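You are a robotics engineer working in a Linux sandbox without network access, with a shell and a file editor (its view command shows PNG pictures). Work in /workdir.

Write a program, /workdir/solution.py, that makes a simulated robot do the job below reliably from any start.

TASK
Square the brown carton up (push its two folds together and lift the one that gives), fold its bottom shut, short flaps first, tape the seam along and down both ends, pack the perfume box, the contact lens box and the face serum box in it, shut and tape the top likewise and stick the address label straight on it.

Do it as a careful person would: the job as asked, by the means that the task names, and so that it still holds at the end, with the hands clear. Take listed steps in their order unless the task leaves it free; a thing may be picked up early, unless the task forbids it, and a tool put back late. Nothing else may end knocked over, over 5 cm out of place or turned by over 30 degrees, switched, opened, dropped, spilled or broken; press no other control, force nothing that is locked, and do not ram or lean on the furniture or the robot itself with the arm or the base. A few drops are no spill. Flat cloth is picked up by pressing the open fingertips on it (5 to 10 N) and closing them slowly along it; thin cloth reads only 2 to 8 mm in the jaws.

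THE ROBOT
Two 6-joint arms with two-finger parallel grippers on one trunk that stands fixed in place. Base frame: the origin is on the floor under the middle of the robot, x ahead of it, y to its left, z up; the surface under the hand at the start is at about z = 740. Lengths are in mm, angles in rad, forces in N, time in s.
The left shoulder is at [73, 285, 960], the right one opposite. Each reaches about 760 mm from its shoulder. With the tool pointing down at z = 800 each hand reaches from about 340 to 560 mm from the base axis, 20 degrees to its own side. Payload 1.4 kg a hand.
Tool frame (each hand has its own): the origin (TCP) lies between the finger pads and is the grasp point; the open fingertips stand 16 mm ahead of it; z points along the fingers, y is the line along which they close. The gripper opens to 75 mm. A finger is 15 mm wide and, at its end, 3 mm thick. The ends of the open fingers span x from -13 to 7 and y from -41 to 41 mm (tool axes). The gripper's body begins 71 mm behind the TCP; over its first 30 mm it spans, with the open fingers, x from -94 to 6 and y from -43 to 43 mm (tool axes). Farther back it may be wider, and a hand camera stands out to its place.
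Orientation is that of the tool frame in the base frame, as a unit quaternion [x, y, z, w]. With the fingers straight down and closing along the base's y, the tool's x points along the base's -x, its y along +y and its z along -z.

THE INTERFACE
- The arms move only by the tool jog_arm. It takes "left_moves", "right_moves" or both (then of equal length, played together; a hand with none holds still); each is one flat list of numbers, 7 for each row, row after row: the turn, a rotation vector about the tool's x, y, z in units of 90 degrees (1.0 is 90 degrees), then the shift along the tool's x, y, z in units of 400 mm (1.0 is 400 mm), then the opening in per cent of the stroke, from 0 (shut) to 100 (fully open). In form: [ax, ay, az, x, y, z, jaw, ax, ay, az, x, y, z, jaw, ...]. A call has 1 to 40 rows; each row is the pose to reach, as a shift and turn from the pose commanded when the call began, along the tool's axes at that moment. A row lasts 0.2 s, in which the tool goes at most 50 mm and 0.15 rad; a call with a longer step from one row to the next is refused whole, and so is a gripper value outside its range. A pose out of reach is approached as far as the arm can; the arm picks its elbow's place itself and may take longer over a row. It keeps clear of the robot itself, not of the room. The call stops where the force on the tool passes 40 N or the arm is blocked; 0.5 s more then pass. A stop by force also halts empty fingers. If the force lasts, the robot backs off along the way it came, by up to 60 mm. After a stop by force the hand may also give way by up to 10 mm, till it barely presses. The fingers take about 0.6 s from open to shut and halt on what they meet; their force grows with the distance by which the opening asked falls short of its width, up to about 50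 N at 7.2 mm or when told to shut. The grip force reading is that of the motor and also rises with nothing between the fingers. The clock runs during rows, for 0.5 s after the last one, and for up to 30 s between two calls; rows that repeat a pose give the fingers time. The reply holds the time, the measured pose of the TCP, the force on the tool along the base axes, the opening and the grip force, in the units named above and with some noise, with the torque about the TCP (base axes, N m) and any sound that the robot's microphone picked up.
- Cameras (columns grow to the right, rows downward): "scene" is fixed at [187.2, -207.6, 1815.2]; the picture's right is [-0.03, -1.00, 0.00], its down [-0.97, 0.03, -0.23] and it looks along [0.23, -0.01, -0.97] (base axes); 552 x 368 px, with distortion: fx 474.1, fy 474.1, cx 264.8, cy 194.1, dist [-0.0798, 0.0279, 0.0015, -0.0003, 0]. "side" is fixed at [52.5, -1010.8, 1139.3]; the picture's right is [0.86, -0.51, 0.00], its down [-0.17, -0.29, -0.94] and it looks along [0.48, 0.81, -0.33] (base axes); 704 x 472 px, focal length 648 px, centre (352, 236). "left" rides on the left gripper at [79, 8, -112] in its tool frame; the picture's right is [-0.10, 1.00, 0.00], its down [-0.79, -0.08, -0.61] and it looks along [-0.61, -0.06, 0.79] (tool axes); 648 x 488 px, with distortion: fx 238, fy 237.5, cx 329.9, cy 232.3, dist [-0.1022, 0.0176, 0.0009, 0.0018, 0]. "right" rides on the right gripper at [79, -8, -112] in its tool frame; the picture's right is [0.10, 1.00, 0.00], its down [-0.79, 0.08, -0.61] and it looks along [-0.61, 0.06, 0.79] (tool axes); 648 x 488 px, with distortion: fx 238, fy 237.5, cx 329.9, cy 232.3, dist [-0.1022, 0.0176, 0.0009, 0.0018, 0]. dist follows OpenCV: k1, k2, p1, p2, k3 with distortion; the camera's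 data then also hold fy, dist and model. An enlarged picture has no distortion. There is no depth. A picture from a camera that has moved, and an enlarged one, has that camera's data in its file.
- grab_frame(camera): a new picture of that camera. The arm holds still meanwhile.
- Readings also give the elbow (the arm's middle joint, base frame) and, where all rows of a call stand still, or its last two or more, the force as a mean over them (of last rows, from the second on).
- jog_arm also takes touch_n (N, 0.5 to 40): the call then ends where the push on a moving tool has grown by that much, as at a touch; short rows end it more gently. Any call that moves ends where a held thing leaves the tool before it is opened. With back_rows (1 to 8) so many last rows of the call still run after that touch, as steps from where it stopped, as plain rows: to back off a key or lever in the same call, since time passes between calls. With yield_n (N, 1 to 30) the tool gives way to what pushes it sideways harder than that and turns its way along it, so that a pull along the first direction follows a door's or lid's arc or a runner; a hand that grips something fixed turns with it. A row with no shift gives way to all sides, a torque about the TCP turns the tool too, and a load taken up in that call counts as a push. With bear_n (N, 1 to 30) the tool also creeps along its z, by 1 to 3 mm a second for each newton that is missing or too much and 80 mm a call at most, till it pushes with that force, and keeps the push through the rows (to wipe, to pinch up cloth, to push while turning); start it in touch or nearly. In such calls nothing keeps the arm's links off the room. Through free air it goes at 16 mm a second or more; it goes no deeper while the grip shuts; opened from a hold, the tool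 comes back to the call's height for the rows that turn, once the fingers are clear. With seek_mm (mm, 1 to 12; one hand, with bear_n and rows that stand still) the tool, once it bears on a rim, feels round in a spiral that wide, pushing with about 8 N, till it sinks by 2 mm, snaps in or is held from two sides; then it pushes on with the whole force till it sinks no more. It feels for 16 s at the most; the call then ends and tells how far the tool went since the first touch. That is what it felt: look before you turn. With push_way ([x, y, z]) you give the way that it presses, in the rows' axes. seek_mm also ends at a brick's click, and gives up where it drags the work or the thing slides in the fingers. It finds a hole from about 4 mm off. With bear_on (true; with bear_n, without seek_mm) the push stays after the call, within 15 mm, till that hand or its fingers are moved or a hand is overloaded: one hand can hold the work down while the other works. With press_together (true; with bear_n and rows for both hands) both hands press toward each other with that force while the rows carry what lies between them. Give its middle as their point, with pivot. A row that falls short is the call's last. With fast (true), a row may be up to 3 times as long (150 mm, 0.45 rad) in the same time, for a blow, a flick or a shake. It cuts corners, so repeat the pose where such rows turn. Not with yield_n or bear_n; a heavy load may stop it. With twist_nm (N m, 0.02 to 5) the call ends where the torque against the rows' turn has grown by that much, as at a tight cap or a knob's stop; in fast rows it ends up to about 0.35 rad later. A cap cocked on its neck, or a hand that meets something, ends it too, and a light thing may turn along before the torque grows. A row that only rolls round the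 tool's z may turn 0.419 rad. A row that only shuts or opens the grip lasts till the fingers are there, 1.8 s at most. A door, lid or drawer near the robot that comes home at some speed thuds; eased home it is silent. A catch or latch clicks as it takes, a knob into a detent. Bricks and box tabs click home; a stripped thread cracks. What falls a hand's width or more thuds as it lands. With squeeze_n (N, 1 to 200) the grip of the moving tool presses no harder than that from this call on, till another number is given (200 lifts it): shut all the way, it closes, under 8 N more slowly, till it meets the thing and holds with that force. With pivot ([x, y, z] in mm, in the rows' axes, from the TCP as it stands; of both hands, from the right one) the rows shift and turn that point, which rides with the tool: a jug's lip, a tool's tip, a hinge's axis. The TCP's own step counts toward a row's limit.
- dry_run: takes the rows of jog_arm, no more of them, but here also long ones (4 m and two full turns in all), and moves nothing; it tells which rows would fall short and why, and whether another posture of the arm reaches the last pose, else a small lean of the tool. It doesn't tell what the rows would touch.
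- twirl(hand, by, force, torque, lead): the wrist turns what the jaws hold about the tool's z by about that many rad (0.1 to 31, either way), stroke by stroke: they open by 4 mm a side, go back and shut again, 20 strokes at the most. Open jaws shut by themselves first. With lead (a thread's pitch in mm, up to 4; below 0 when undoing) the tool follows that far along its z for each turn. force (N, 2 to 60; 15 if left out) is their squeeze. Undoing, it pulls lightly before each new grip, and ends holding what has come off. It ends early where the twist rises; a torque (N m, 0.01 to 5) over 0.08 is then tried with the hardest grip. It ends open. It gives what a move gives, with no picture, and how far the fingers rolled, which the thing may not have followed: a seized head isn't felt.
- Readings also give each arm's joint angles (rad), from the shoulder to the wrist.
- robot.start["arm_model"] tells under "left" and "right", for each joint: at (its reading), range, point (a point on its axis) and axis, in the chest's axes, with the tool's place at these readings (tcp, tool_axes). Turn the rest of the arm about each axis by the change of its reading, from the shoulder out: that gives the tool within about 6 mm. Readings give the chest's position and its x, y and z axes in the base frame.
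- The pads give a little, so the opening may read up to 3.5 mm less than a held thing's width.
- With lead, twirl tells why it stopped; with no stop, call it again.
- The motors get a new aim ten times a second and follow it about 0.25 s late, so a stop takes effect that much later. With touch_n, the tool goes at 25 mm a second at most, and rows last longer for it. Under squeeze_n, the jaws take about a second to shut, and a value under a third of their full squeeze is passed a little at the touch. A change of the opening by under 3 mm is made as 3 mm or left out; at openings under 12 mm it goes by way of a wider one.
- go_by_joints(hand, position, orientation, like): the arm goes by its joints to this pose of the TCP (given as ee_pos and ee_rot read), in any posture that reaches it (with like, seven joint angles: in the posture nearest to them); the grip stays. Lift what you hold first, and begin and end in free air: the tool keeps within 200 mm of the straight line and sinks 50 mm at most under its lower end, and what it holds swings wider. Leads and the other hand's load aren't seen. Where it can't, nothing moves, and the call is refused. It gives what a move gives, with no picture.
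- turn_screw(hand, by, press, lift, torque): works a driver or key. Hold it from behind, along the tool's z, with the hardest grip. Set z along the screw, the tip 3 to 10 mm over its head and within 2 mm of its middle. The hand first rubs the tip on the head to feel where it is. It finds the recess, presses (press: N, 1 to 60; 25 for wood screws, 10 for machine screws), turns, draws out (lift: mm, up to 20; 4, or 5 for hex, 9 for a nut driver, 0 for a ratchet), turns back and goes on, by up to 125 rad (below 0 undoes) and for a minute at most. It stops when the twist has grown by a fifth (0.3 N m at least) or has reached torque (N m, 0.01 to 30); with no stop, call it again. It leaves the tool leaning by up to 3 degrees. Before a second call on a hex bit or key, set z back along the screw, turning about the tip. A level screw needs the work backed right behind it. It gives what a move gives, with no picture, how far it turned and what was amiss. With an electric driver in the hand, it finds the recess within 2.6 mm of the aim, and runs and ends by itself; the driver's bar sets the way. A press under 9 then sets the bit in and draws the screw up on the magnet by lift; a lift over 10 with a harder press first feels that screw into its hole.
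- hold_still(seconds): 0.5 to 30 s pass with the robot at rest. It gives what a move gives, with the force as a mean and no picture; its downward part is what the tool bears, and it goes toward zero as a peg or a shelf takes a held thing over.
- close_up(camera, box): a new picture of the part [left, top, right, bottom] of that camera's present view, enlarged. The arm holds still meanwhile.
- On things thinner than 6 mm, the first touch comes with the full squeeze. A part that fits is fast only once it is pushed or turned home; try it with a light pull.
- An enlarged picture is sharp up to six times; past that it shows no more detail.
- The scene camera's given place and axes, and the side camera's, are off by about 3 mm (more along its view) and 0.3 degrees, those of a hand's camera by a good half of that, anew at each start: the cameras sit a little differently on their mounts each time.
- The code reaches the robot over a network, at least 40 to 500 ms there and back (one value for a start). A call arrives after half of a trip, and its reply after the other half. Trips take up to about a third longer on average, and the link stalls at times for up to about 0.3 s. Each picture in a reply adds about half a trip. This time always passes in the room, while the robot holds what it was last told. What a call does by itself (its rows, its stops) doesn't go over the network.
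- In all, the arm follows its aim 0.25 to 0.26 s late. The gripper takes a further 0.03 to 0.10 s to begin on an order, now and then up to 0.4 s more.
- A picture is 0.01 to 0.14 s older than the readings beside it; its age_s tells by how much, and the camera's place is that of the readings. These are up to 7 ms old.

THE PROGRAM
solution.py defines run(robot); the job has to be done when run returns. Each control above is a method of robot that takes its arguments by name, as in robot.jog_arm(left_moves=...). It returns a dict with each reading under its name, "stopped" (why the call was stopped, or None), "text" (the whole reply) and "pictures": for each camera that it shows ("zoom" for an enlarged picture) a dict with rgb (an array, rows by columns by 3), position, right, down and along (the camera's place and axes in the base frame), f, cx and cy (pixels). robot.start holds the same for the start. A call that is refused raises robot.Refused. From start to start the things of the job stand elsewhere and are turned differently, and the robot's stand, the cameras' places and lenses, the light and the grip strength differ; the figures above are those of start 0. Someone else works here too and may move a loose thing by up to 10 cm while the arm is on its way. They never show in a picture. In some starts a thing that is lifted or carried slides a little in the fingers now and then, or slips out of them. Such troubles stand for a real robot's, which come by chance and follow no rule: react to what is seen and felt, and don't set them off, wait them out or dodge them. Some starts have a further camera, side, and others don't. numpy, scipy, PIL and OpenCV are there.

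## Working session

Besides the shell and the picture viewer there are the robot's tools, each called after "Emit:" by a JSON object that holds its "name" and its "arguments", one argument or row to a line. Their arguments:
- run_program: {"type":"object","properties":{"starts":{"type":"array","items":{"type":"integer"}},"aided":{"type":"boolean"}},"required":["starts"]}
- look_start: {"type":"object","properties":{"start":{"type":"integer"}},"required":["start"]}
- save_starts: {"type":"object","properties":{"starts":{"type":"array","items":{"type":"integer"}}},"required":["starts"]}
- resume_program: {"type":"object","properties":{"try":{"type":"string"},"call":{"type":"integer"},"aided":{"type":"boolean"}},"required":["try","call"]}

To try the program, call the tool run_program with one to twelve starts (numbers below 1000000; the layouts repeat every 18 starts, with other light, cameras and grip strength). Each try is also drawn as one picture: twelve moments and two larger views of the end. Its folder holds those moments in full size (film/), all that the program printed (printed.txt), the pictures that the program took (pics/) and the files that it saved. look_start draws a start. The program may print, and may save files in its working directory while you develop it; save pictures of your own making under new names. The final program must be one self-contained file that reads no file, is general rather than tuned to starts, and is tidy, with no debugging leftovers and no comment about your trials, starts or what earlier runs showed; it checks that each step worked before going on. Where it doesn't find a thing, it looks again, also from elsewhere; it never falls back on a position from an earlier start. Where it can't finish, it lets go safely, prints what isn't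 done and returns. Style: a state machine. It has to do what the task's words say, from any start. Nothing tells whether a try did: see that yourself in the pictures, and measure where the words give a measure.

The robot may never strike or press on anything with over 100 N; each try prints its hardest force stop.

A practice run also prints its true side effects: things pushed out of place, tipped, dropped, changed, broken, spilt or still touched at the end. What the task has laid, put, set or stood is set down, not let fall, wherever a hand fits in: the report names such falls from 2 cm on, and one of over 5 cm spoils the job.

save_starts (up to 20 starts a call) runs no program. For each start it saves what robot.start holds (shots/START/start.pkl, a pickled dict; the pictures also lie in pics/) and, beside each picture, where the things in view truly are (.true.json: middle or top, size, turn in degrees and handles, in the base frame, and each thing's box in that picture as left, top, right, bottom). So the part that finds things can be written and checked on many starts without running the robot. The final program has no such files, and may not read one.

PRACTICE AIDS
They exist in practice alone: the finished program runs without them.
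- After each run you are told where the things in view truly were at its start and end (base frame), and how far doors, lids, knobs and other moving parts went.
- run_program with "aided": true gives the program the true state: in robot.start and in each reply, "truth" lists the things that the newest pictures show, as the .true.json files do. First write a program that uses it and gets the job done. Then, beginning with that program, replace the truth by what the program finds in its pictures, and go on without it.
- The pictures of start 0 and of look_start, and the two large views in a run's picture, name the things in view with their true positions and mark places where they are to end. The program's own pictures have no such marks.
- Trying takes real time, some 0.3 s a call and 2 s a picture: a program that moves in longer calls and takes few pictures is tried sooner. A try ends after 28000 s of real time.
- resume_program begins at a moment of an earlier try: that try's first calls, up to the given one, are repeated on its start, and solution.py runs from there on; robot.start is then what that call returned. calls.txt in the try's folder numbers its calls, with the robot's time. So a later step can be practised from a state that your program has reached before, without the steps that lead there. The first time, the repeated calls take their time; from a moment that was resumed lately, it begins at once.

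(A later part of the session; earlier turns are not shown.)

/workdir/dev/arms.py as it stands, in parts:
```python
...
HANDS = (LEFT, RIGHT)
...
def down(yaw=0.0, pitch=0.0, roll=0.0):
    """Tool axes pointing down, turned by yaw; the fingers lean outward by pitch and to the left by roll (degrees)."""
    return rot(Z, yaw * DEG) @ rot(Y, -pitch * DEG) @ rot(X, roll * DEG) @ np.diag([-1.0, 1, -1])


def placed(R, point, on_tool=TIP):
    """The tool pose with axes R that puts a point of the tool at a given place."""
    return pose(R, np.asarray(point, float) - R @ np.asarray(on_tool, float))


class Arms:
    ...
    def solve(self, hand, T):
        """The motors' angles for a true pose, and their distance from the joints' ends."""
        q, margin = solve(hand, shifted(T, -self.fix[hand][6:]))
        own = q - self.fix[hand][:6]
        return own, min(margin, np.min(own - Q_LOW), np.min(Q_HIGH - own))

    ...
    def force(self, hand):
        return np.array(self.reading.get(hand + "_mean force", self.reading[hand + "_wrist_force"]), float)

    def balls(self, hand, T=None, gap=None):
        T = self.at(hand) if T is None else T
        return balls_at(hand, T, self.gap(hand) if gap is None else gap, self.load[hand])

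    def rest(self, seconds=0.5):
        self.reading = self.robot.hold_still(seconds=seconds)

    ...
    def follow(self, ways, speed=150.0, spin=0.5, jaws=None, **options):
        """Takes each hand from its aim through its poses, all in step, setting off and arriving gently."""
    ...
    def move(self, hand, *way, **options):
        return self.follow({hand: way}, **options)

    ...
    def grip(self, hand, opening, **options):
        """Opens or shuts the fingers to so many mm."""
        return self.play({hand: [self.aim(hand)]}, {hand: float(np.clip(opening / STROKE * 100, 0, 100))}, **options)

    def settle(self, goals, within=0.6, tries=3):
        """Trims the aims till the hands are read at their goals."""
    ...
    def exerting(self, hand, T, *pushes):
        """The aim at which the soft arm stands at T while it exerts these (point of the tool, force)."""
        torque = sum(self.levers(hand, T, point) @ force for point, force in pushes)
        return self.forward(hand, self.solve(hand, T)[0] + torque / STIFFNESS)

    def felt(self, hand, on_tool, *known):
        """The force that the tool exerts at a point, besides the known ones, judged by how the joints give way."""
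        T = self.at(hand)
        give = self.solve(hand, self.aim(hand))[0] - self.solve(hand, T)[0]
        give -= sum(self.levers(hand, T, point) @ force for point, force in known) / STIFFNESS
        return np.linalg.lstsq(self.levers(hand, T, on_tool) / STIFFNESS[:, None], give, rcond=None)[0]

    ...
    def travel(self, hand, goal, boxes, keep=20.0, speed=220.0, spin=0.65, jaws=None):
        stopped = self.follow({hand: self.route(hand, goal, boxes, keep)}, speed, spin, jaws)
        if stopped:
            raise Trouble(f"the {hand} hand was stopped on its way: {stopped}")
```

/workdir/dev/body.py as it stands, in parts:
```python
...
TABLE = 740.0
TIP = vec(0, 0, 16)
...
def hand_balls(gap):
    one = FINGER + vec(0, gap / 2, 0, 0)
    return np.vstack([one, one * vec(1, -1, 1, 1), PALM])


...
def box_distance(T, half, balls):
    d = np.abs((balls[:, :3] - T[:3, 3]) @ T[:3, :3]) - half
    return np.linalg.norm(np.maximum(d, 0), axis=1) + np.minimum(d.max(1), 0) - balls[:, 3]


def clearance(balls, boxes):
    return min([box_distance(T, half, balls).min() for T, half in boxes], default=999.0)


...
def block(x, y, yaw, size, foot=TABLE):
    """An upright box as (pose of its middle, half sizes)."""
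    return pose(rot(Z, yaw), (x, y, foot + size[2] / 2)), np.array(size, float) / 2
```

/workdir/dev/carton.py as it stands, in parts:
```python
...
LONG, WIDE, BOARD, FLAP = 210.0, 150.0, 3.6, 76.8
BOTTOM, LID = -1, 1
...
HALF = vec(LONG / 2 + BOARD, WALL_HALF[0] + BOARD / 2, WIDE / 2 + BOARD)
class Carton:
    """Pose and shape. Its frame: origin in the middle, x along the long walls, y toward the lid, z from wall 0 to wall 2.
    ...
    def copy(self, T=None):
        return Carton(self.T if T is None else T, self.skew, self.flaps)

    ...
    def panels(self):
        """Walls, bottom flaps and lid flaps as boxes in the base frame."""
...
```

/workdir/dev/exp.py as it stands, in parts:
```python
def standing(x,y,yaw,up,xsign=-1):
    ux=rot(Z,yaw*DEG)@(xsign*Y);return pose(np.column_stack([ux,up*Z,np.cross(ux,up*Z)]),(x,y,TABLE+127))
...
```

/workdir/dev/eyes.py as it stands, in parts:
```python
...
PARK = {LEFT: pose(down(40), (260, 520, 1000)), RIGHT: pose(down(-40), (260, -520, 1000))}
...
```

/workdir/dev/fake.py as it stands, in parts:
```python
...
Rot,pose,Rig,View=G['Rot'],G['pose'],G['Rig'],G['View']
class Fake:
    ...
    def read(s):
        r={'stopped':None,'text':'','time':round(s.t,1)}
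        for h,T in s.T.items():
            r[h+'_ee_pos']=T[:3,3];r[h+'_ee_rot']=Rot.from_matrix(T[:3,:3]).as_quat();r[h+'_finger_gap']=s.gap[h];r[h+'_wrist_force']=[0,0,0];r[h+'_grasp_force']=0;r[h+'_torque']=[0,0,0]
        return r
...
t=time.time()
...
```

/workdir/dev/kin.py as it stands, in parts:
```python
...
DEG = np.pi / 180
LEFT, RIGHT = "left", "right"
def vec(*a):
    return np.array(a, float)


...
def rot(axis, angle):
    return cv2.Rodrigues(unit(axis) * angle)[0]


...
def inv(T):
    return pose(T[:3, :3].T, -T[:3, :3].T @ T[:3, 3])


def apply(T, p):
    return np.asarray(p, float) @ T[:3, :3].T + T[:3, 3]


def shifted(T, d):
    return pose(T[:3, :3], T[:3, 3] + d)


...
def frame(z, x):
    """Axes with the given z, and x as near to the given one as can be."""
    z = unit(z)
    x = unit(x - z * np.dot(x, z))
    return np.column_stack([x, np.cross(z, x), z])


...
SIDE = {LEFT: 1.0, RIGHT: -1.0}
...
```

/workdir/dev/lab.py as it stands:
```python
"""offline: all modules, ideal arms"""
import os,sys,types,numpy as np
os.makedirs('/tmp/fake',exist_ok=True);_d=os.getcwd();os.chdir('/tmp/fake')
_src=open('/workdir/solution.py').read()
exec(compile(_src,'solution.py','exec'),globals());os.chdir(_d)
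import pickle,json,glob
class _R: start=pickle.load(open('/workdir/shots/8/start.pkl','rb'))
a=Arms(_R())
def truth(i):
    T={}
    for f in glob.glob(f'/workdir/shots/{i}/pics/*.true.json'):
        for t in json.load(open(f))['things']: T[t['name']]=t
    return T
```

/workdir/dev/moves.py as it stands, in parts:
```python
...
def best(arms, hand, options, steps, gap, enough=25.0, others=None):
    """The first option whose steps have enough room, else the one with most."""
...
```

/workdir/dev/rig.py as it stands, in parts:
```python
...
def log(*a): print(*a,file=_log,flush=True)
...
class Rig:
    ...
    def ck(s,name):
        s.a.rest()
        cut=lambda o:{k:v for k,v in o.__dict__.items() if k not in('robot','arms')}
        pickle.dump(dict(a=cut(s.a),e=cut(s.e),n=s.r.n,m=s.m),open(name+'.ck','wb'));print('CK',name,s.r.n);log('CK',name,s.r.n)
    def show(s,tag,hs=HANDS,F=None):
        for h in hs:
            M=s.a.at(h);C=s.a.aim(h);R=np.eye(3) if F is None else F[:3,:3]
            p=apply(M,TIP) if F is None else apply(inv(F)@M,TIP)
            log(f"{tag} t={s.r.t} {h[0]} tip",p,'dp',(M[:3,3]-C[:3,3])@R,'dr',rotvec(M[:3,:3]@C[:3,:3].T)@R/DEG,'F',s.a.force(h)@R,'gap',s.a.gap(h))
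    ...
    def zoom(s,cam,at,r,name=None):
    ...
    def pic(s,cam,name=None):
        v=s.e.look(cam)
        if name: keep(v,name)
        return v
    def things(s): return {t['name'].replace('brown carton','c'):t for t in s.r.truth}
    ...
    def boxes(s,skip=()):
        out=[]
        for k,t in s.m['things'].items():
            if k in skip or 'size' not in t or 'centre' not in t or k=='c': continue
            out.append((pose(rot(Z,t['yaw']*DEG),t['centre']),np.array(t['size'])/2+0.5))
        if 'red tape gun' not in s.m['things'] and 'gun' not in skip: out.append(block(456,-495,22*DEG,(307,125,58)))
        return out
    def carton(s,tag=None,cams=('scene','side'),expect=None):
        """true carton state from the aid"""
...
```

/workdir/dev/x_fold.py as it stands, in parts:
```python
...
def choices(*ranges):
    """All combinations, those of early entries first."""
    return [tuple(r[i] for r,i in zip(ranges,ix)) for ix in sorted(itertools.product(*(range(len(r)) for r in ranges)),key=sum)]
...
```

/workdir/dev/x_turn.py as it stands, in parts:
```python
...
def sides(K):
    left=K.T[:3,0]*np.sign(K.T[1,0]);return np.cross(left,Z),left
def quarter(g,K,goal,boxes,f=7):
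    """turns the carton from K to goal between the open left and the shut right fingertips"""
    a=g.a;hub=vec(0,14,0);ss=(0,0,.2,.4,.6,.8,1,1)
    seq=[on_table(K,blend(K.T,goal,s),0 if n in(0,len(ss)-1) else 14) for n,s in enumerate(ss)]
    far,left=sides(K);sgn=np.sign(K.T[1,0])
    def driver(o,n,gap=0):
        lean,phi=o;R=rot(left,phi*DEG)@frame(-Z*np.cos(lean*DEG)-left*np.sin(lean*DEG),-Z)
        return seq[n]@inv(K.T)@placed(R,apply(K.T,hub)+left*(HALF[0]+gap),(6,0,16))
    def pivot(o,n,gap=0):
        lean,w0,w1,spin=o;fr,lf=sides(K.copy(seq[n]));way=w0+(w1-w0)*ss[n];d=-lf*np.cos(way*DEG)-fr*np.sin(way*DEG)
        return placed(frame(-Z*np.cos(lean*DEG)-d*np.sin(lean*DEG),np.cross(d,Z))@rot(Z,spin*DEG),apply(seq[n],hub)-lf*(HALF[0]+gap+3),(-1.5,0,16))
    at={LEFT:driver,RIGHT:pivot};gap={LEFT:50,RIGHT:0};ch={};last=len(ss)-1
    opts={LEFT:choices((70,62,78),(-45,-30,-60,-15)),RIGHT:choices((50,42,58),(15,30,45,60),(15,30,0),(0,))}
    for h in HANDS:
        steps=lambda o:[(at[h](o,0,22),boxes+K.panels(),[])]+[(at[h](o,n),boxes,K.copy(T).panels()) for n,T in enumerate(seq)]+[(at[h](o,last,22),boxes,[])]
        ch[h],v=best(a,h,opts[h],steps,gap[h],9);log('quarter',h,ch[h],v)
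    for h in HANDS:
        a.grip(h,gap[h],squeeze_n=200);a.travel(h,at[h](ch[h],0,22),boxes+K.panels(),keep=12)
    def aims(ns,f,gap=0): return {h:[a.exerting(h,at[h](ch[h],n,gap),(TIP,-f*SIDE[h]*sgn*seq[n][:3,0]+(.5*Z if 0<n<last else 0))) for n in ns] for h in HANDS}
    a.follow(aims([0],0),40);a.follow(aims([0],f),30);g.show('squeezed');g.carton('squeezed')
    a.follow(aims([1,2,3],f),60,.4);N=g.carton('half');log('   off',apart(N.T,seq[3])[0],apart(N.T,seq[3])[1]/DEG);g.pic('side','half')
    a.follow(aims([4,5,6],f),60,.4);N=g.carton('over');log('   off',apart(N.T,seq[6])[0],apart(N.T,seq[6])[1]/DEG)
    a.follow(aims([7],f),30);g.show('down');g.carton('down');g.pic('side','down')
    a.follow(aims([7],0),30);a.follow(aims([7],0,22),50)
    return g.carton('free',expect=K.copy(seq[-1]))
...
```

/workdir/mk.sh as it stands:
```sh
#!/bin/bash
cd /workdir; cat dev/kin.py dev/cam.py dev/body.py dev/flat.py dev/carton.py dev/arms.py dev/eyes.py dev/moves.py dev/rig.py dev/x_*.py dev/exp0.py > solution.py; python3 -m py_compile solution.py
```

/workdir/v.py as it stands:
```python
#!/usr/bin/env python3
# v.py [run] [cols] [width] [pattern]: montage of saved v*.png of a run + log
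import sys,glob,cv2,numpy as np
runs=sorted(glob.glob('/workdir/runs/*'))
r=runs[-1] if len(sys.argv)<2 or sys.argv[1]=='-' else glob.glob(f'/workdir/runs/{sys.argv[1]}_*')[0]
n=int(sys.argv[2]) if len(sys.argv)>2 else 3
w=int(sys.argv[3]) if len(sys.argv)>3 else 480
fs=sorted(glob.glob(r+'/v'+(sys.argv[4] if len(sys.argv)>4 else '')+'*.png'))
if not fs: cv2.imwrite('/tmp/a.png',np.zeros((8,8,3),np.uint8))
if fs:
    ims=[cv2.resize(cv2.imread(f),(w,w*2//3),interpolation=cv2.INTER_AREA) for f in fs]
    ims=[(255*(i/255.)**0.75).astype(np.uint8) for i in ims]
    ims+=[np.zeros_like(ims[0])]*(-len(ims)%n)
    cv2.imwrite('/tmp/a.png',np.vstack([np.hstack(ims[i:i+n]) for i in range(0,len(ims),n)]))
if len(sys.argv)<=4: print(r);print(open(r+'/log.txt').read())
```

View /tmp/a.png

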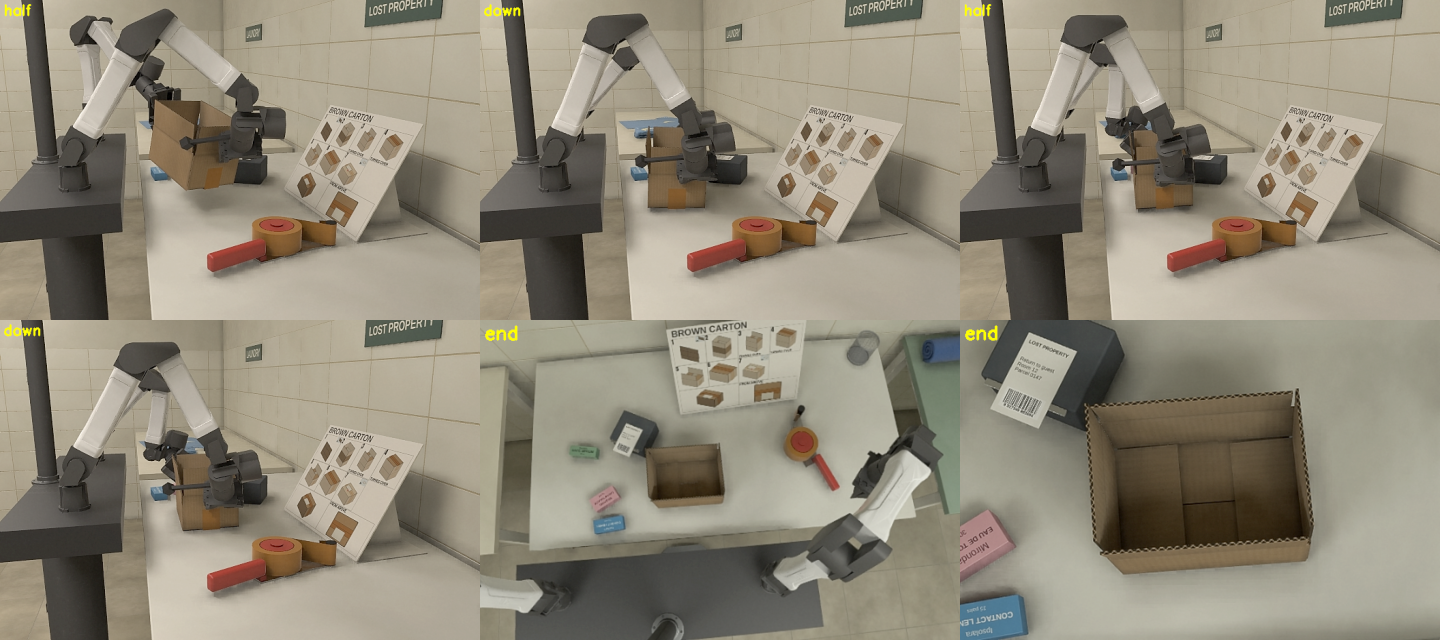

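```bash
cd /workdir
python3 - <<'EOF'
s=open('dev/x_turn.py').read()
s=s[:s.index('def quarter')]+'''def swing(g,K,x,y,boxes,f=6,hub=40,off=8,yaw1=0):
    a=g.a;far,left=sides(K);yaw0=np.arctan2(far[1],far[0])/DEG
    p0=K.T[:3,3]-hub*Z+off*far;p1=vec(x,y,TABLE+52.2+hub)+off*rot(Z,yaw1*DEG)[:,0];high=TABLE+155
    seq=[(p0,yaw0,0),(vec(*p0[:2],high),yaw0,0),(vec(*(p0+p1)[:2]/2,high),(yaw0+yaw1)/2,.5),(vec(*p1[:2],high),yaw1,1),(p1,yaw1,1)]
    def at(h,o,n,gap=0):
        lean,w0,w1=o;p,yaw,s=seq[n];fr,lf=rot(Z,yaw*DEG).T[:2];own=SIDE[h]*lf;way=w0+(w1-w0)*s;d=own*np.cos(way*DEG)-fr*np.sin(way*DEG)
        return placed(frame(-Z*np.cos(lean*DEG)-d*np.sin(lean*DEG),np.cross(Z,d)*SIDE[h]),p+own*(HALF[0]+gap+3),(-1.5,0,16))
    ch={};drum=lambda n:[block(*seq[n][0][:2],seq[n][1]*DEG,(260,2*HALF[0],290))]
    for h in HANDS:
        steps=lambda o:[(at(h,o,0,22),boxes+K.panels(),[])]+[(at(h,o,n),boxes,drum(n)) for n in range(5)]+[(at(h,o,4,22),boxes,[])]
        ch[h],v=best(a,h,choices((50,44,58),(0,15,30,45,-15),(0,15,30)),steps,0,9);log('swing',h,ch[h],v)
    for h in HANDS:
        a.grip(h,0,squeeze_n=200);a.travel(h,at(h,ch[h],0,22),boxes+K.panels(),keep=12)
    def aims(ns,f,gap=0): return {h:[a.exerting(h,at(h,ch[h],n,gap),(TIP,-f*SIDE[h]*rot(Z,seq[n][1]*DEG)[:,1]+(.5*Z if 0<n<4 else 0))) for n in ns] for h in HANDS}
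    def tell(tag):
        N=g.carton(tag);log('    ',[np.round(apply(inv(N.T),apply(a.at(h),(-1.5,0,16)))) for h in HANDS],[a.felt(h,TIP) for h in HANDS]);return N
    a.follow(aims([0],0),40);a.follow(aims([0],f),30);tell('squeezed')
    a.follow(aims([1],f),40);tell('lifted');g.pic('side','lifted');a.rest(2);tell('hung')
    a.follow(aims([2,3],f),80,.4);tell('carried');g.pic('side','carried')
    a.follow(aims([4],f),40);tell('down')
    a.follow(aims([4],0),30);a.follow(aims([4],0,22),50)
    N=K.copy(standing(x,y,yaw1,1,-1));N.T[2,3]=TABLE+52.2
    return g.carton('free',expect=N)
'''
open('dev/x_turn.py','w').write(s)
EOF
cat > dev/exp0.py <<'EOF'
def run(robot):
    g=Rig(robot,('046','n'));a=g.a;K=g.carton('start');boxes=g.boxes()
    K=swing(g,K,390,-80,boxes)
    for h in HANDS: a.travel(h,PARK[h],boxes+K.panels())
    g.carton('end');g.ck('u')
EOF
./mk.sh && python3 dev/fake.py
cat > /tmp/t3.py <<'EOF'
exec(open('/workdir/dev/lab.py').read())
K=Carton(standing(390,-80,0,1,-1));K.T[2,3]=TABLE+52.2;K.flaps[BOTTOM][:]=np.pi/2
P=[b for k,b in enumerate(K.panels()) if not 4<=k<8]
for cam in(1,-1):
 for across in(0,20,-20):
  out=[]
  for pitch in(0,5,10,15,20,25):
    top=(-99,)
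    for s in range(-30,50,3):
        R=rot(X,cam*pitch*DEG)@frame(-Z,cam*Y)
        T=pose(R,(390+across,-80+cam*s,TABLE+7+30))
        c=min(clearance(a.balls(LEFT,shifted(T,dz*Z),54),P) for dz in(0,30,60,100,140))
        m=min(a.solve(LEFT,shifted(T,dz*Z))[1] for dz in(0,190))/DEG
        top=max(top,(round(c),s,round(m)))
    out.append((pitch,top))
  print(cam,across,out)
EOF
python3 /tmp/t3.py
```

```text
swing left (50, 0, 0) 9
swing right (44, 30, 0) 8.111501184156468
     [array([-112.,   40.,    8.]), array([112.,  40.,   8.])] [array([ 0., -0., -0.]), array([-0., -0.,  0.])]
     [array([-112.,  -29.,    8.]), array([112., -29.,   8.])] [array([ 0., -0., -0.]), array([ 0., -0.,  0.])]
     [array([-112.,  -29.,    8.]), array([112., -29.,   8.])] [array([ 0., -0., -0.]), array([ 0., -0.,  0.])]
     [array([-114.,  -29.,  144.]), array([ 54., -29.,  -2.])] [array([-0., -0., -0.]), array([ 0., -0.,  0.])]
     [array([-114.,   33.,  144.]), array([54., 34., -2.])] [array([ 0., -0., -0.]), array([-0., -0.,  0.])]

cpu 0.4 sim 31
1 0 [(0, (-2, -3, -45)), (5, (0, 6, -48)), (10, (-1, 18, -50)), (15, (1, 30, -51)), (20, (4, 39, -53)), (25, (8, 48, -55))]
1 20 [(0, (-2, -3, -51)), (5, (2, 6, -54)), (10, (2, 15, -57)), (15, (2, 27, -58)), (20, (2, 39, -59)), (25, (2, 48, -61))]
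1 -20 [(0, (-2, -3, -40)), (5, (-5, 12, -41)), (10, (-8, 27, -41)), (15, (-6, 36, -44)), (20, (-3, 45, -46)), (25, (-1, 48, -50))]
-1 0 [(0, (-2, -3, -17)), (5, (2, 6, -17)), (10, (4, 15, -17)), (15, (7, 24, -17)), (20, (9, 33, -17)), (25, (9, 45, -18))]
-1 20 [(0, (-2, -3, -21)), (5, (-3, 9, -18)), (10, (-5, 24, -16)), (15, (-7, 36, -16)), (20, (-9, 48, -17)), (25, (-11, 48, -17))]
-1 -20 [(0, (-2, -3, -19)), (5, (2, 6, -19)), (10, (2, 15, -19)), (15, (2, 27, -19)), (20, (2, 39, -20)), (25, (2, 48, -21))]
```

Emit:
{"name": "resume_program", "arguments": {
  "try": "046_start8",
  "call": 448,
  "aided": true
}}

```text
start 8: the program ran to its end; ended at 611 s after 33 calls; force stops 0; side effects: none; picture: runs/048_start8/film.png
truly, at the start (base frame, mm): brown carton middle [340.0, -108.0, 742.0], turned -79.0 degrees; perfume box middle [357.0, 194.0, 758.0], turned 119.0 degrees; brown carton inside top [296.0, -117.0, 818.0], turned -79.0 degrees; contact lens box middle [272.0, 184.0, 753.0], turned 95.0 degrees; face serum box middle [526.0, 264.0, 757.0], turned -100.0 degrees; address label middle [535.0, 101.0, 815.0], turned -118.0 degrees; brown carton left wall middle [334.0, -79.0, 748.0], turned to 2.0 degrees (shut 90.0, open 0.0); brown carton left bottom flap middle [251.0, -96.0, 748.0], turned to 0.0 degrees (shut 90.0, open 0.0); brown carton front bottom flap middle [253.0, -126.0, 742.0], turned to 0.0 degrees (shut 90.0, open 0.0); brown carton left top flap middle [417.0, -62.0, 748.0], turned to 0.0 degrees (shut 90.0, open 0.0); brown carton back wall middle [370.0, -255.0, 751.0], turned to 178.0 degrees (shut 90.0, open 0.0); brown carton front top flap middle [427.0, -91.0, 742.0], turned to 0.0 degrees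 (shut 90.0, open 0.0); brown carton back bottom flap middle [283.0, -273.0, 751.0], turned to 0.0 degrees (shut 90.0, open 0.0); brown carton right wall middle [376.0, -285.0, 744.0], turned to 2.0 degrees (shut 90.0, open 0.0); brown carton right bottom flap middle [293.0, -302.0, 744.0], turned to -0.0 degrees (shut 90.0, open 0.0); brown carton back top flap middle [457.0, -238.0, 751.0], turned to 0.0 degrees (shut 90.0, open 0.0)
truly, at the end (base frame, mm): brown carton middle [308.0, -81.0, 866.0], turned -89.0 degrees; perfume box middle [357.0, 194.0, 758.0], turned 119.0 degrees; brown carton inside top [385.0, -79.0, 911.0], turned -89.0 degrees; contact lens box middle [272.0, 184.0, 753.0], turned 95.0 degrees; face serum box middle [526.0, 264.0, 757.0], turned -100.0 degrees; address label middle [535.0, 101.0, 815.0], turned -118.0 degrees; red tape gun middle [457.0, -492.0, 769.0], turned 22.0 degrees; brown carton right wall middle [387.0, -188.0, 866.0], turned to 88.5 degrees (shut 90.0, open 0.0); brown carton right bottom flap middle [387.0, -150.0, 913.0], turned to 90.0 degrees (shut 90.0, open 0.0); brown carton right top flap middle [387.0, -188.0, 781.0], turned to 0.1 degrees (shut 90.0, open 0.0)
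truly, parts that move: brown carton left wall turns from 90 (shut) to 0 (open) degrees: 2 at the start, 2 to 88.6 on the way, 88.5 at the end; brown carton left bottom flap turns from 90 (shut) to 0 (open) degrees: 0 at the start, 0 to 90.3 on the way, 90 at the end; brown carton front bottom flap turns from 90 (shut) to 0 (open) degrees: 0 at the start, 0 to 90.3 on the way, 90.2 at the end; brown carton left top flap turns from 90 (shut) to 0 (open) degrees: 0 at the start, -0.1 to 0 on the way, -0.1 at the end; brown carton back wall turns from 90 (shut) to 0 (open) degrees: 178 at the start, 91.4 to 178 on the way, 91.5 at the end; brown carton front top flap turns from 90 (shut) to 0 (open) degrees: 0 at the start, 0 to 9 on the way, 8.5 at the end; brown carton back bottom flap turns from 90 (shut) to 0 (open) degrees: 0 at the start, 0 to 90.3 on the way, 90.3 at the end; brown carton right wall turns from 90 (shut) to 0 (open) degrees: 2 at the start, 2 to 88.6 on the way, 88.5 at the end
CK u 481
```

```bash
cd /workdir; ./v.py - 3 480
cat > /tmp/t3.py <<'EOF'
exec(open('/workdir/dev/lab.py').read())
def at(K,pitch,roll,s,across,dz):
    far,left=sides(K);R=rot(left,-roll*DEG)@rot(far,-pitch*DEG)@frame(-Z,-left)
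    return pose(R,vec(*K.T[:2,3],TABLE+37+dz)+far*across-left*s)
for x,y in((390,-80),(350,-80),(350,-30),(350,20),(310,-30),(400,20)):
 for yaw in(0,15,30,-15):
  K=Carton(standing(x,y,yaw,1,-1));K.T[2,3]=TABLE+52.2;K.flaps[BOTTOM][:]=np.pi/2
  P=[b for k,b in enumerate(K.panels()) if not 4<=k<8];out=[]
  for across in(24,0,-24):
    o,v=best(a,LEFT,choices((20,24),(33,39,27),(0,5,-5,10,-10,15),(0,10,20,30)),lambda o:[(at(K,o[0],o[2]+o[3]*max(0,dz-60)/130,o[1],across,dz),P,[]) for dz in(0,190,30,60,100,140)],54,9)
    out+=[o,round(v)]
  print(x,y,yaw,*out)
EOF
python3 /tmp/t3.py
```

```text
/workdir/runs/048_start8
start t=0 at [ 364.4 -149.6  865.7] x [ 66 -75   0] y [   0    0 -100] skew 89 B [90 91 90 90] L [ 9  0 -9  0] e1 rt
swing left (50, 0, 0) 9
swing right (44, 30, 0) 8.111501184156468
squeezed t=586.9 at [ 362.9 -145.6  865.9] x [ 67 -74   0] y [   0    0 -100] skew 89 B [90 90 90 90] L [ 9  0 -9  0] e1 bt
     [array([-103.,   35.,   10.]), array([112.,  45.,   7.])] [array([ 3.7, -5.3,  0.4]), array([-4.7,  2.4,  2.9])]
lifted t=590.1 at [ 365.8 -145.7  934.9] x [ 69 -73  -2] y [  -1    1 -100] skew 89 B [90 90 90 90] L [ 8  0 -9  0] e1 bt
     [array([-104.,   34.,   10.]), array([112.,  43.,   6.])] [array([ 4.4, -6.7, -0.8]), array([-5.2,  2.1,  3.8])]
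hung t=593.2 at [ 365.8 -145.7  935.2] x [ 69 -73  -2] y [  -1    1 -100] skew 89 B [90 90 90 90] L [ 8  0 -9  0] e1 bt
     [array([-103.,   34.,   10.]), array([112.,  44.,   6.])] [array([ 4.6, -7.2, -1.1]), array([-5.3,  2.1,  3.8])]
carried t=596.4 at [390.3 -83.2 937.6] x [   4 -100   -3] y [-12   2 -99] skew 89 B [90 90 90 90] L [ 8  0 -8  0] e1 
     [array([-108.,   38.,   10.]), array([108.,  43.,   8.])] [array([ 0.3, -5.3,  0.8]), array([-0.2,  5.2,  3.4])]
down t=599.6 at [388.6 -82.9 875.5] x [   2 -100   -2] y [ -10    2 -100] skew 89 B [90 90 90 90] L [ 8  0 -8  0] e1 
     [array([-108.,   39.,   10.]), array([108.,  44.,  10.])] [array([ 0.7, -5.6,  0.5]), array([0.2, 5.8, 2. ])]
free t=603.0 at [385.  -81.  866.1] x [   2 -100    0] y [   0    0 -100] skew 88 B [90 90 90 90] L [ 8  0 -8  0] e1 ft
end t=609.4 at [384.8 -81.4 866.2] x [   2 -100    0] y [   0    0 -100] skew 88 B [90 90 90 90] L [ 8  0 -8  0] e0 fb bb lb ft bt lt
CK u 481

390 -80 0 (24, 27, 15, 0) -28 (24, 27, 15, 0) -32 (24, 27, 15, 0) -36
390 -80 15 (24, 27, 15, 0) -59 (24, 27, 15, 0) -64 (24, 27, 15, 0) -69
390 -80 30 (24, 27, 15, 0) -90 (24, 27, 15, 0) -96 (24, 27, 15, 0) -102
390 -80 -15 (20, 27, 15, 0) 2 (20, 27, 0, 0) -1 (20, 27, -10, 0) -1
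350 -80 0 (24, 27, 15, 0) -35 (24, 27, 15, 0) -39 (24, 27, 15, 0) -44
350 -80 15 (24, 27, 15, 0) -66 (24, 27, 15, 0) -71 (24, 27, 15, 0) -77
350 -80 30 (24, 27, 15, 0) -98 (24, 27, 15, 0) -104 (24, 27, 15, 0) -111
350 -80 -15 (24, 33, 15, 0) -5 (24, 27, 15, 0) -7 (24, 27, -10, 0) -8
350 -30 0 (24, 27, 15, 0) -25 (20, 27, -10, 0) -29 (20, 27, -10, 0) -33
350 -30 15 (24, 27, 15, 0) -57 (24, 27, 15, 0) -63 (24, 27, 15, 0) -69
350 -30 30 (24, 27, 15, 0) -89 (24, 27, 15, 0) -96 (24, 27, 15, 0) -103
350 -30 -15 (24, 39, 15, 0) 3 (20, 27, 5, 0) 2 (20, 27, -5, 0) 1
350 20 0 (24, 27, 15, 0) -14 (24, 27, -5, 0) -17 (24, 27, -10, 0) -20
350 20 15 (20, 27, -10, 0) -45 (20, 27, -10, 0) -51 (20, 27, -10, 0) -57
350 20 30 (20, 27, -10, 0) -78 (20, 27, -10, 0) -86 (20, 27, -10, 0) -93
350 20 -15 (20, 33, 15, 0) 9 (20, 33, 5, 0) 9 (20, 27, -5, 0) 2
310 -30 0 (20, 27, -10, 0) -32 (20, 27, -10, 0) -37 (20, 27, -10, 0) -42
310 -30 15 (20, 27, -10, 0) -65 (20, 27, -10, 0) -72 (20, 27, -10, 0) -79
310 -30 30 (24, 27, 15, 0) -99 (24, 27, 15, 0) -106 (24, 39, 15, 0) -114
310 -30 -15 (24, 33, 15, 0) -3 (20, 27, 0, 0) -6 (20, 27, -10, 0) -7
400 20 0 (24, 27, 10, 0) -7 (24, 27, 0, 0) -9 (24, 27, -10, 0) -11
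400 20 15 (20, 27, -10, 0) -37 (20, 27, -10, 0) -42 (20, 27, -10, 0) -47
400 20 30 (24, 27, 15, 0) -69 (24, 27, 15, 0) -76 (24, 27, 15, 0) -82
400 20 -15 (20, 33, 15, 0) 9 (20, 33, 5, 0) 9 (20, 27, -5, 0) 2
```

```bash
cd /workdir
python3 - <<'EOF'
s=open('dev/x_turn.py').read()
s=s[:s.index('def swing')]+'''TIP_CORNERS=np.array([(x,y,16) for x in(-8,5) for y in(-3,3)],float)
def touching(R,way): return TIP_CORNERS[np.argmax(TIP_CORNERS@R.T@way)]
def swing(g,K,x,y,boxes,f=5,hub=38,off=-25,yaw1=0):
    a=g.a;far,left=sides(K);yaw0=np.arctan2(far[1],far[0])/DEG;far1=rot(Z,yaw1*DEG)[:,0]
    p0=K.T[:3,3]-hub*Z+off*far;high=TABLE+160;edge=vec(x,y,TABLE)+np.sign(off)*HALF[2]*far1
    reach=np.hypot(HALF[2]+abs(off),HALF[1]+hub);last=np.arctan2(HALF[2]+abs(off),HALF[1]+hub)
    arc=[edge+reach*(Z*np.cos(t)-np.sign(off)*far1*np.sin(t)) for t in np.linspace(0,last,4)];p1=arc[0]
    seq=[(p0,yaw0,0),(vec(*p0[:2],high),yaw0,0),(vec(*(p0+p1)[:2]/2,high),(yaw0+yaw1)/2,.5),(vec(*p1[:2],high),yaw1,1)]+[(p-2*Z,yaw1,1) for p in arc];end=len(seq)-1
    def at(h,o,n,gap=0):
        lean,w0,w1,spin=o;p,yaw,s=seq[n];fr,lf=rot(Z,yaw*DEG).T[:2];own=SIDE[h]*lf;way=w0+(w1-w0)*s;d=own*np.cos(way*DEG)-fr*np.sin(way*DEG)
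        R=frame(-Z*np.cos(lean*DEG)-d*np.sin(lean*DEG),np.cross(Z,d)*SIDE[h])@rot(Z,spin*DEG*SIDE[h])
        return placed(R,p+own*(HALF[0]+gap),touching(R,-own))
    ch={};drum=lambda n:[block(*seq[n][0][:2],seq[n][1]*DEG,(280,2*HALF[0],300))]
    for h in HANDS:
        steps=lambda o:[(at(h,o,0,22),boxes+K.panels(),[])]+[(at(h,o,n),boxes,drum(n)) for n in range(end+1)]+[(at(h,o,end,22),boxes,[])]
        slant=lambda o:[at(h,o,n)[:3,0]@rot(Z,seq[n][1]*DEG)[:,1] for n in(0,end)]
        opts=[o for o in choices((52,45,60),(0,15,30,45,-15),(15,30,0),(0,20,-20)) if abs(sum(np.sign(slant(o))))==2 and min(np.abs(slant(o)))>.2]
        ch[h],v=best(a,h,opts,steps,0,9);log('swing',h,ch[h],v,slant(ch[h]))
    for h in HANDS:
        a.grip(h,0,squeeze_n=200);a.travel(h,at(h,ch[h],0,22),boxes+K.panels(),keep=12)
    def aims(ns,f,gap=0): return {h:[a.exerting(h,at(h,ch[h],n,gap),(TIP,-f*SIDE[h]*rot(Z,seq[n][1]*DEG)[:,1]+(.5*Z if 0<n<4 else 0))) for n in ns] for h in HANDS}
    def tell(tag):
        N=g.carton(tag);log('    ',[np.round(apply(inv(N.T),apply(a.at(h),(-1.5,0,16)))) for h in HANDS],[a.felt(h,TIP) for h in HANDS]);return N
    a.follow(aims([0],0),40);a.follow(aims([0],f),30);tell('squeezed')
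    a.follow(aims([1],f),30);tell('lifted');g.pic('side','lifted');a.rest(2);tell('hung')
    a.follow(aims([2,3],f),80,.4);tell('carried');g.pic('side','carried')
    a.follow(aims([4,5,6,7],f),50);tell('down')
    a.follow(aims([end],0),30);a.follow(aims([end],0,22),50)
    N=K.copy(standing(x,y,yaw1,1,-1));N.T[2,3]=TABLE+52.2
    return g.carton('free',expect=N)
'''
open('dev/x_turn.py','w').write(s)
EOF
./mk.sh && python3 dev/fake.py | grep -v array
cat > /tmp/t3.py <<'EOF'
exec(open('/workdir/dev/lab.py').read())
def at(K,o,across,dz):
    pitch,s,roll,p1,r1=o;k=max(0,dz-60)/130
    yaw=K.yaw;far,left=rot(Z,yaw*DEG).T[:2];R=rot(left,-(roll+r1*k)*DEG)@rot(far,-(pitch+p1*k)*DEG)@frame(-Z,-left)
    return pose(R,vec(*K.T[:2,3],TABLE+37+dz)+far*across-left*s)
for x,y in((390,-80),(340,-80),(350,-160)):
 for yaw in(-25,-40,-60,-90,-120,-150,-180):
  K=Carton(standing(x,y,yaw,1,-1));K.T[2,3]=TABLE+52.2;K.flaps[BOTTOM][:]=np.pi/2;K.yaw=yaw
  P=[b for k,b in enumerate(K.panels()) if not 4<=k<8];out=[]
  for across in(24,0,-24):
    o,v=best(a,LEFT,choices((20,24),(33,39),(0,5,-5,10,-10,15,-15),(0,-20,-35),(0,15,-15)),lambda o:[(at(K,o,across,dz),P,[]) for dz in(0,190,30,60,100,140)],54,8)
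    out+=[o,round(v)]
  print(x,y,yaw,*out)
EOF
python3 /tmp/t3.py
```

```text
swing left (52, 15, 15, 0) 9 [np.float64(-0.25881904510252074), np.float64(-0.25881904510252074)]
swing right (52, 45, 30, 20) 9 [np.float64(0.5155685210170387), np.float64(0.2874885310101452)]

cpu 0.5 sim 34
390 -80 -25 (20, 33, 15, 0, 0) 8 (20, 33, 5, 0, 0) 8 (20, 39, -5, 0, 0) 2
390 -80 -40 (20, 33, 15, 0, 0) 8 (20, 33, 10, 0, 0) 8 (20, 39, -5, -35, 15) 1
390 -80 -60 (20, 39, 15, 0, 15) -2 (20, 39, 5, 0, 15) -2 (20, 39, -5, 0, 15) -2
390 -80 -90 (20, 39, 15, 0, 15) -46 (20, 39, 15, -20, 0) -23 (20, 39, 10, -20, 0) -23
390 -80 -120 (20, 39, 15, -20, 0) -78 (20, 39, 15, -20, 0) -73 (20, 39, 15, -20, 0) -69
390 -80 -150 (20, 39, -15, -20, 0) -80 (20, 39, -15, -20, 0) -82 (20, 39, -15, -20, 0) -84
390 -80 -180 (20, 39, -15, -20, 0) -27 (20, 39, -15, -20, 0) -44 (20, 39, -15, -20, 0) -56
340 -80 -25 (20, 33, 15, 0, 0) 8 (20, 33, 5, 0, 0) 8 (20, 39, -5, 0, 0) 2
340 -80 -40 (20, 33, 15, 0, 0) 8 (20, 33, 5, 0, 0) 8 (20, 39, -5, 0, 0) 2
340 -80 -60 (20, 39, 15, 0, 0) 1 (20, 39, 5, 0, 15) 1 (20, 39, -5, -35, 15) 1
340 -80 -90 (20, 39, 10, 0, 15) -19 (20, 39, 0, -20, 15) -18 (20, 39, -5, -20, 15) -18
340 -80 -120 (20, 39, 15, -20, 0) -45 (20, 39, 15, -20, 0) -39 (20, 39, 15, -20, 0) -34
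340 -80 -150 (20, 39, -10, -20, 0) -57 (20, 39, -15, -20, 0) -57 (20, 39, -15, -20, 0) -57
340 -80 -180 (20, 39, -5, -20, 0) -27 (20, 39, -10, -20, 0) -27 (20, 39, -15, -20, 0) -27
350 -160 -25 (24, 39, 15, 0, 0) 2 (24, 39, 15, 0, 0) 0 (24, 33, 0, 0, 0) -2
350 -160 -40 (20, 33, 15, 0, 15) 8 (20, 33, 5, 0, 15) 8 (20, 39, -5, 0, 15) -1
350 -160 -60 (20, 39, 15, 0, 15) 4 (20, 39, 10, 0, 15) 4 (24, 39, 5, 0, 15) -9
350 -160 -90 (20, 39, 15, 0, 15) -71 (20, 39, 15, 0, 15) -55 (20, 39, 15, 0, 15) -39
350 -160 -120 (20, 39, 15, -20, 0) -109 (20, 39, 15, -20, 0) -101 (20, 39, 15, -20, 0) -94
350 -160 -150 (20, 39, 0, -20, 0) -130 (20, 39, -5, -20, 0) -130 (20, 39, -15, -20, 0) -130
350 -160 -180 (20, 39, -15, -20, 0) -86 (20, 39, -15, -20, 0) -95 (20, 39, -15, -20, 0) -105
```

```bash
cd /workdir; cat > dev/x_pack.py <<'EOF'
GOODS={'face serum box':(92,34,34),'contact lens box':(96,44,26),'perfume box':(88,46,36)}
FLOOR=TABLE+2*BOARD
def over(axis,p,pitch,roll=0):
    """tool over p, camera toward axis, its top leaning away from the camera by pitch"""
    across=np.cross(Z,axis);return pose(rot(axis,roll*DEG)@rot(across,-pitch*DEG)@frame(-Z,axis),p)
def pick(g,B,size,boxes,off=28):
    a=g.a;h=LEFT;z=TABLE+max(size[2]-4,22)
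    def at(o,up=0):
        pitch,sx,roll=o;axis=sx*B[:3,0];return over(axis,vec(*B[:2,3],z+up)+off*axis,pitch,roll)
    o,v=best(a,h,choices((20,10,0,-10),(1,-1),(0,)),lambda o:[(at(o,u),boxes,[]) for u in(0,70)],size[1]+22,8);log('pick',o,v)
    a.grip(h,size[1]+22,squeeze_n=200);a.travel(h,at(o,70),boxes+[(B,np.array(size)/2)],keep=15);a.move(h,at(o),speed=70);a.settle({h:at(o)},1);a.grip(h,0,squeeze_n=8);g.show('picked',[h])
    H=inv(at(o))@B;pts=np.array([(x,0,0) for x in np.linspace(-1,1,4)*(size[0]/2-18)])
    a.load[h]=np.column_stack([apply(H,pts),np.full(4,23)]);a.move(h,at(o,70),speed=80);log('weight',a.force(h))
    return z-TABLE,o[0]
def pack(g,K,names,things,off=28):
    a=g.a;h=LEFT;far,left=sides(K);P=[b for k,b in enumerate(K.panels()) if not 4<=k<8]
    def at(across,z,s=off+3): return over(-left,vec(*K.T[:2,3],z)+far*across-left*s,20,5+across*.35)
    top=TABLE+183+42
    for n,(name,across) in enumerate(zip(names,(14,-12,5))):
        size=GOODS[name];t=things[name];B=pose(rot(Z,t['yaw']*DEG),t['centre']);boxes=g.boxes(names[:n+1])
        z,pitch=pick(g,B,size,boxes+K.panels(),off)
        log('room',[(round(clearance(a.balls(h,at(across,u),size[1]+6),P)),round(a.solve(h,at(across,u))[1]/DEG)) for u in(top,880,820,FLOOR+z)])
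        a.travel(h,at(across,top),boxes+K.panels(),keep=10);a.settle({h:at(across,top)},1)
        st=a.move(h,at(across,FLOOR+z+15),speed=70);g.pic('scene',f'in{n}');a.move(h,at(across,FLOOR+z),speed=30);g.show('set',[h]);log(st)
        a.grip(h,size[1]+9,squeeze_n=200);a.load[h]=None
        if n<2:
            e=(-14,20)[n];a.move(h,at(across,FLOOR+58),speed=60);a.grip(h,0);a.move(h,at(e,FLOOR+58),at(e,FLOOR+26),speed=50)
            a.move(h,at(5,FLOOR+26),speed=30,jaws={h:30/.75});a.grip(h,56);g.show('swept',[h]);a.grip(h,48);across=5
        a.move(h,at(across,top),speed=100);a.travel(h,pose(down(0),(300,200,950)),boxes+K.panels(),keep=10)
        N=g.carton('packed');log('   ',[(k[:7],np.round(apply(inv(N.T),v['centre'])),round(v['yaw']-np.arctan2(left[1],left[0])/DEG+90)%180-90,v['tilt']) for k,v in getattr(g,'seen',{}).items() if k in names[:n+1]]);g.zoom('scene',K.T[:3,3],140,f'p{n}')
        K=N;far,left=sides(K)
    return K
EOF
cat > dev/exp0.py <<'EOF'
def run(robot):
    g=Rig(robot,('046','n'));a=g.a;K=g.carton('start');boxes=g.boxes()
    K=swing(g,K,350,-80,boxes,yaw1=-30)
    for h in HANDS: a.travel(h,PARK[h],boxes+K.panels())
    K=g.carton('end');g.ck('u')
    if K.T[2,1]<.9: return
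    K=pack(g,K,list(GOODS),g.m['things']);g.ck('p')
EOF
sed -i 's/(0,15,30,45,-15),(15,30,0),(0,20,-20))/(0,15,30,45,-15),(15,30,0,45),(0,20,-20))/' dev/x_turn.py
./mk.sh && python3 dev/fake.py | grep -v array
```

```text
swing left (52, 15, 15, 0) 9 [np.float64(-0.25881904510252074), np.float64(-0.25881904510252074)]
swing right (45, 30, 0, -20) 4.61493179624479 [np.float64(0.6792900186183187), np.float64(0.24184476264797522)]
pick (20, 1, 0) 8
weight [0. 0. 0.]
room [(35, 13), (14, 13), (8, 13), (-2, 13)]
None
    []
pick (10, -1, 0) 7.830577609426274
weight [0. 0. 0.]
room [(55, 12), (19, 12), (8, 12), (-1, 12)]
None
    []
pick (20, 1, 0) 8
weight [0. 0. 0.]
room [(42, 12), (14, 12), (8, 12), (-1, 12)]
None
    []

cpu 1.0 sim 125
```

```bash
cd /workdir; cat > /tmp/t4.py <<'EOF'
exec(open('/workdir/dev/lab.py').read())
K=Carton(standing(350,-80,-30,1,-1));K.T[2,3]=TABLE+52.2;K.flaps[BOTTOM][:]=np.pi/2;K.flaps[LID][[0,2]]=(9*DEG,-9*DEG)
far,left=sides(K);P=[(k,b) for k,b in enumerate(K.panels()) if not 4<=k<8]
for across in(14,-12,5):
 for s in(28,33,38):
  for r in(0,5,10):
    T=over(-left,vec(*K.T[:2,3],FLOOR+28)+far*across-left*s,20,r);B=a.balls(LEFT,T,50)
    print(across,s,r,[(k,int(np.argmin(box_distance(*b,B))),round(box_distance(*b,B).min())) for k,b in P if box_distance(*b,B).min()<14])
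print(len(hand_balls(0)),hand_balls(0)[44:])
EOF
python3 /tmp/t4.py
```

```text
14 28 0 [(0, 28, 10), (3, 50, 5), (8, 56, -29), (11, 49, 4)]
14 28 5 [(3, 50, 5), (8, 56, -16), (11, 49, 4)]
14 28 10 [(3, 50, 5), (8, 56, -2), (11, 49, 4)]
14 33 0 [(0, 28, 10), (3, 50, 10), (8, 56, -29), (9, 55, 10), (11, 49, 9)]
14 33 5 [(3, 50, 10), (8, 56, -15), (9, 55, 10), (11, 49, 9)]
14 33 10 [(3, 50, 10), (8, 56, -2), (9, 55, 10), (11, 49, 9)]
14 38 0 [(0, 28, 10), (8, 56, -29), (9, 55, 5), (11, 49, 14)]
14 38 5 [(8, 56, -15), (9, 55, 5), (11, 49, 14)]
14 38 10 [(8, 56, -2), (9, 55, 5), (11, 49, 14)]
-12 28 0 [(2, 11, 12), (3, 50, 5), (8, 56, -3), (11, 49, 4)]
-12 28 5 [(2, 11, 8), (3, 50, 5), (8, 56, 10), (10, 36, 13), (11, 49, 4)]
-12 28 10 [(2, 11, 5), (3, 50, 5), (10, 36, 9), (11, 49, 4)]
-12 33 0 [(2, 11, 12), (3, 50, 10), (8, 56, -3), (9, 55, 10), (11, 49, 9)]
-12 33 5 [(2, 11, 8), (3, 50, 10), (8, 56, 10), (9, 55, 10), (10, 36, 13), (11, 49, 9)]
-12 33 10 [(2, 11, 5), (3, 50, 10), (9, 55, 10), (10, 36, 9), (11, 49, 9)]
-12 38 0 [(2, 11, 12), (8, 56, -3), (9, 55, 5), (11, 49, 14)]
-12 38 5 [(2, 11, 8), (8, 56, 10), (9, 55, 5), (10, 36, 13), (11, 49, 14)]
-12 38 10 [(2, 11, 5), (9, 55, 5), (10, 36, 9), (11, 49, 14)]
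5 28 0 [(3, 50, 5), (8, 56, -20), (11, 49, 4)]
5 28 5 [(3, 50, 5), (8, 56, -7), (11, 49, 4)]
5 28 10 [(3, 50, 5), (8, 56, 6), (11, 49, 4)]
5 33 0 [(3, 50, 10), (8, 56, -20), (9, 55, 10), (11, 49, 9)]
5 33 5 [(3, 50, 10), (8, 56, -7), (9, 55, 10), (11, 49, 9)]
5 33 10 [(3, 50, 10), (8, 56, 7), (9, 55, 10), (11, 49, 9)]
5 38 0 [(8, 56, -20), (9, 55, 5), (11, 49, 14)]
5 38 5 [(8, 56, -7), (9, 55, 5), (11, 49, 14)]
5 38 10 [(8, 56, 7), (9, 55, 5), (11, 49, 14)]
56 [[ -83.    0.  -74.   13.]
 [ -83.   31.  -74.   13.]
 [ -44.    0.  -95.   31.]
 [ -44.    0. -118.   31.]
 [ -44.    0. -142.   31.]
 [ -44.    0. -166.   31.]
 [ -84.    0.  -96.   16.]
 [  -5.    0. -122.    8.]
 [  15.    0. -122.    8.]
 [  35.    0. -122.    8.]
 [  55.    0. -122.    8.]
 [  85.    0. -120.   23.]]
```

```bash
cd /workdir; sed -i 's/20,5+across\*.35)/20,10+across*.38)/; s/(14,-12,5)/(12,-12,5)/; s/off=28/off=30/g; s/e=(-14,20)/e=(-16,20)/' dev/x_pack.py; ./mk.sh && python3 dev/fake.py | grep -v array | grep -e room -e pick -e cpu
```

```text
pick (20, 1, 0) 8
room [(36, 12), (19, 12), (10, 12), (8, 12)]
pick (10, -1, 0) 6.882593334800201
room [(55, 12), (19, 12), (10, 12), (8, 12)]
pick (20, 1, 0) 8
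room [(41, 12), (19, 12), (10, 12), (8, 12)]
cpu 1.1 sim 125
```

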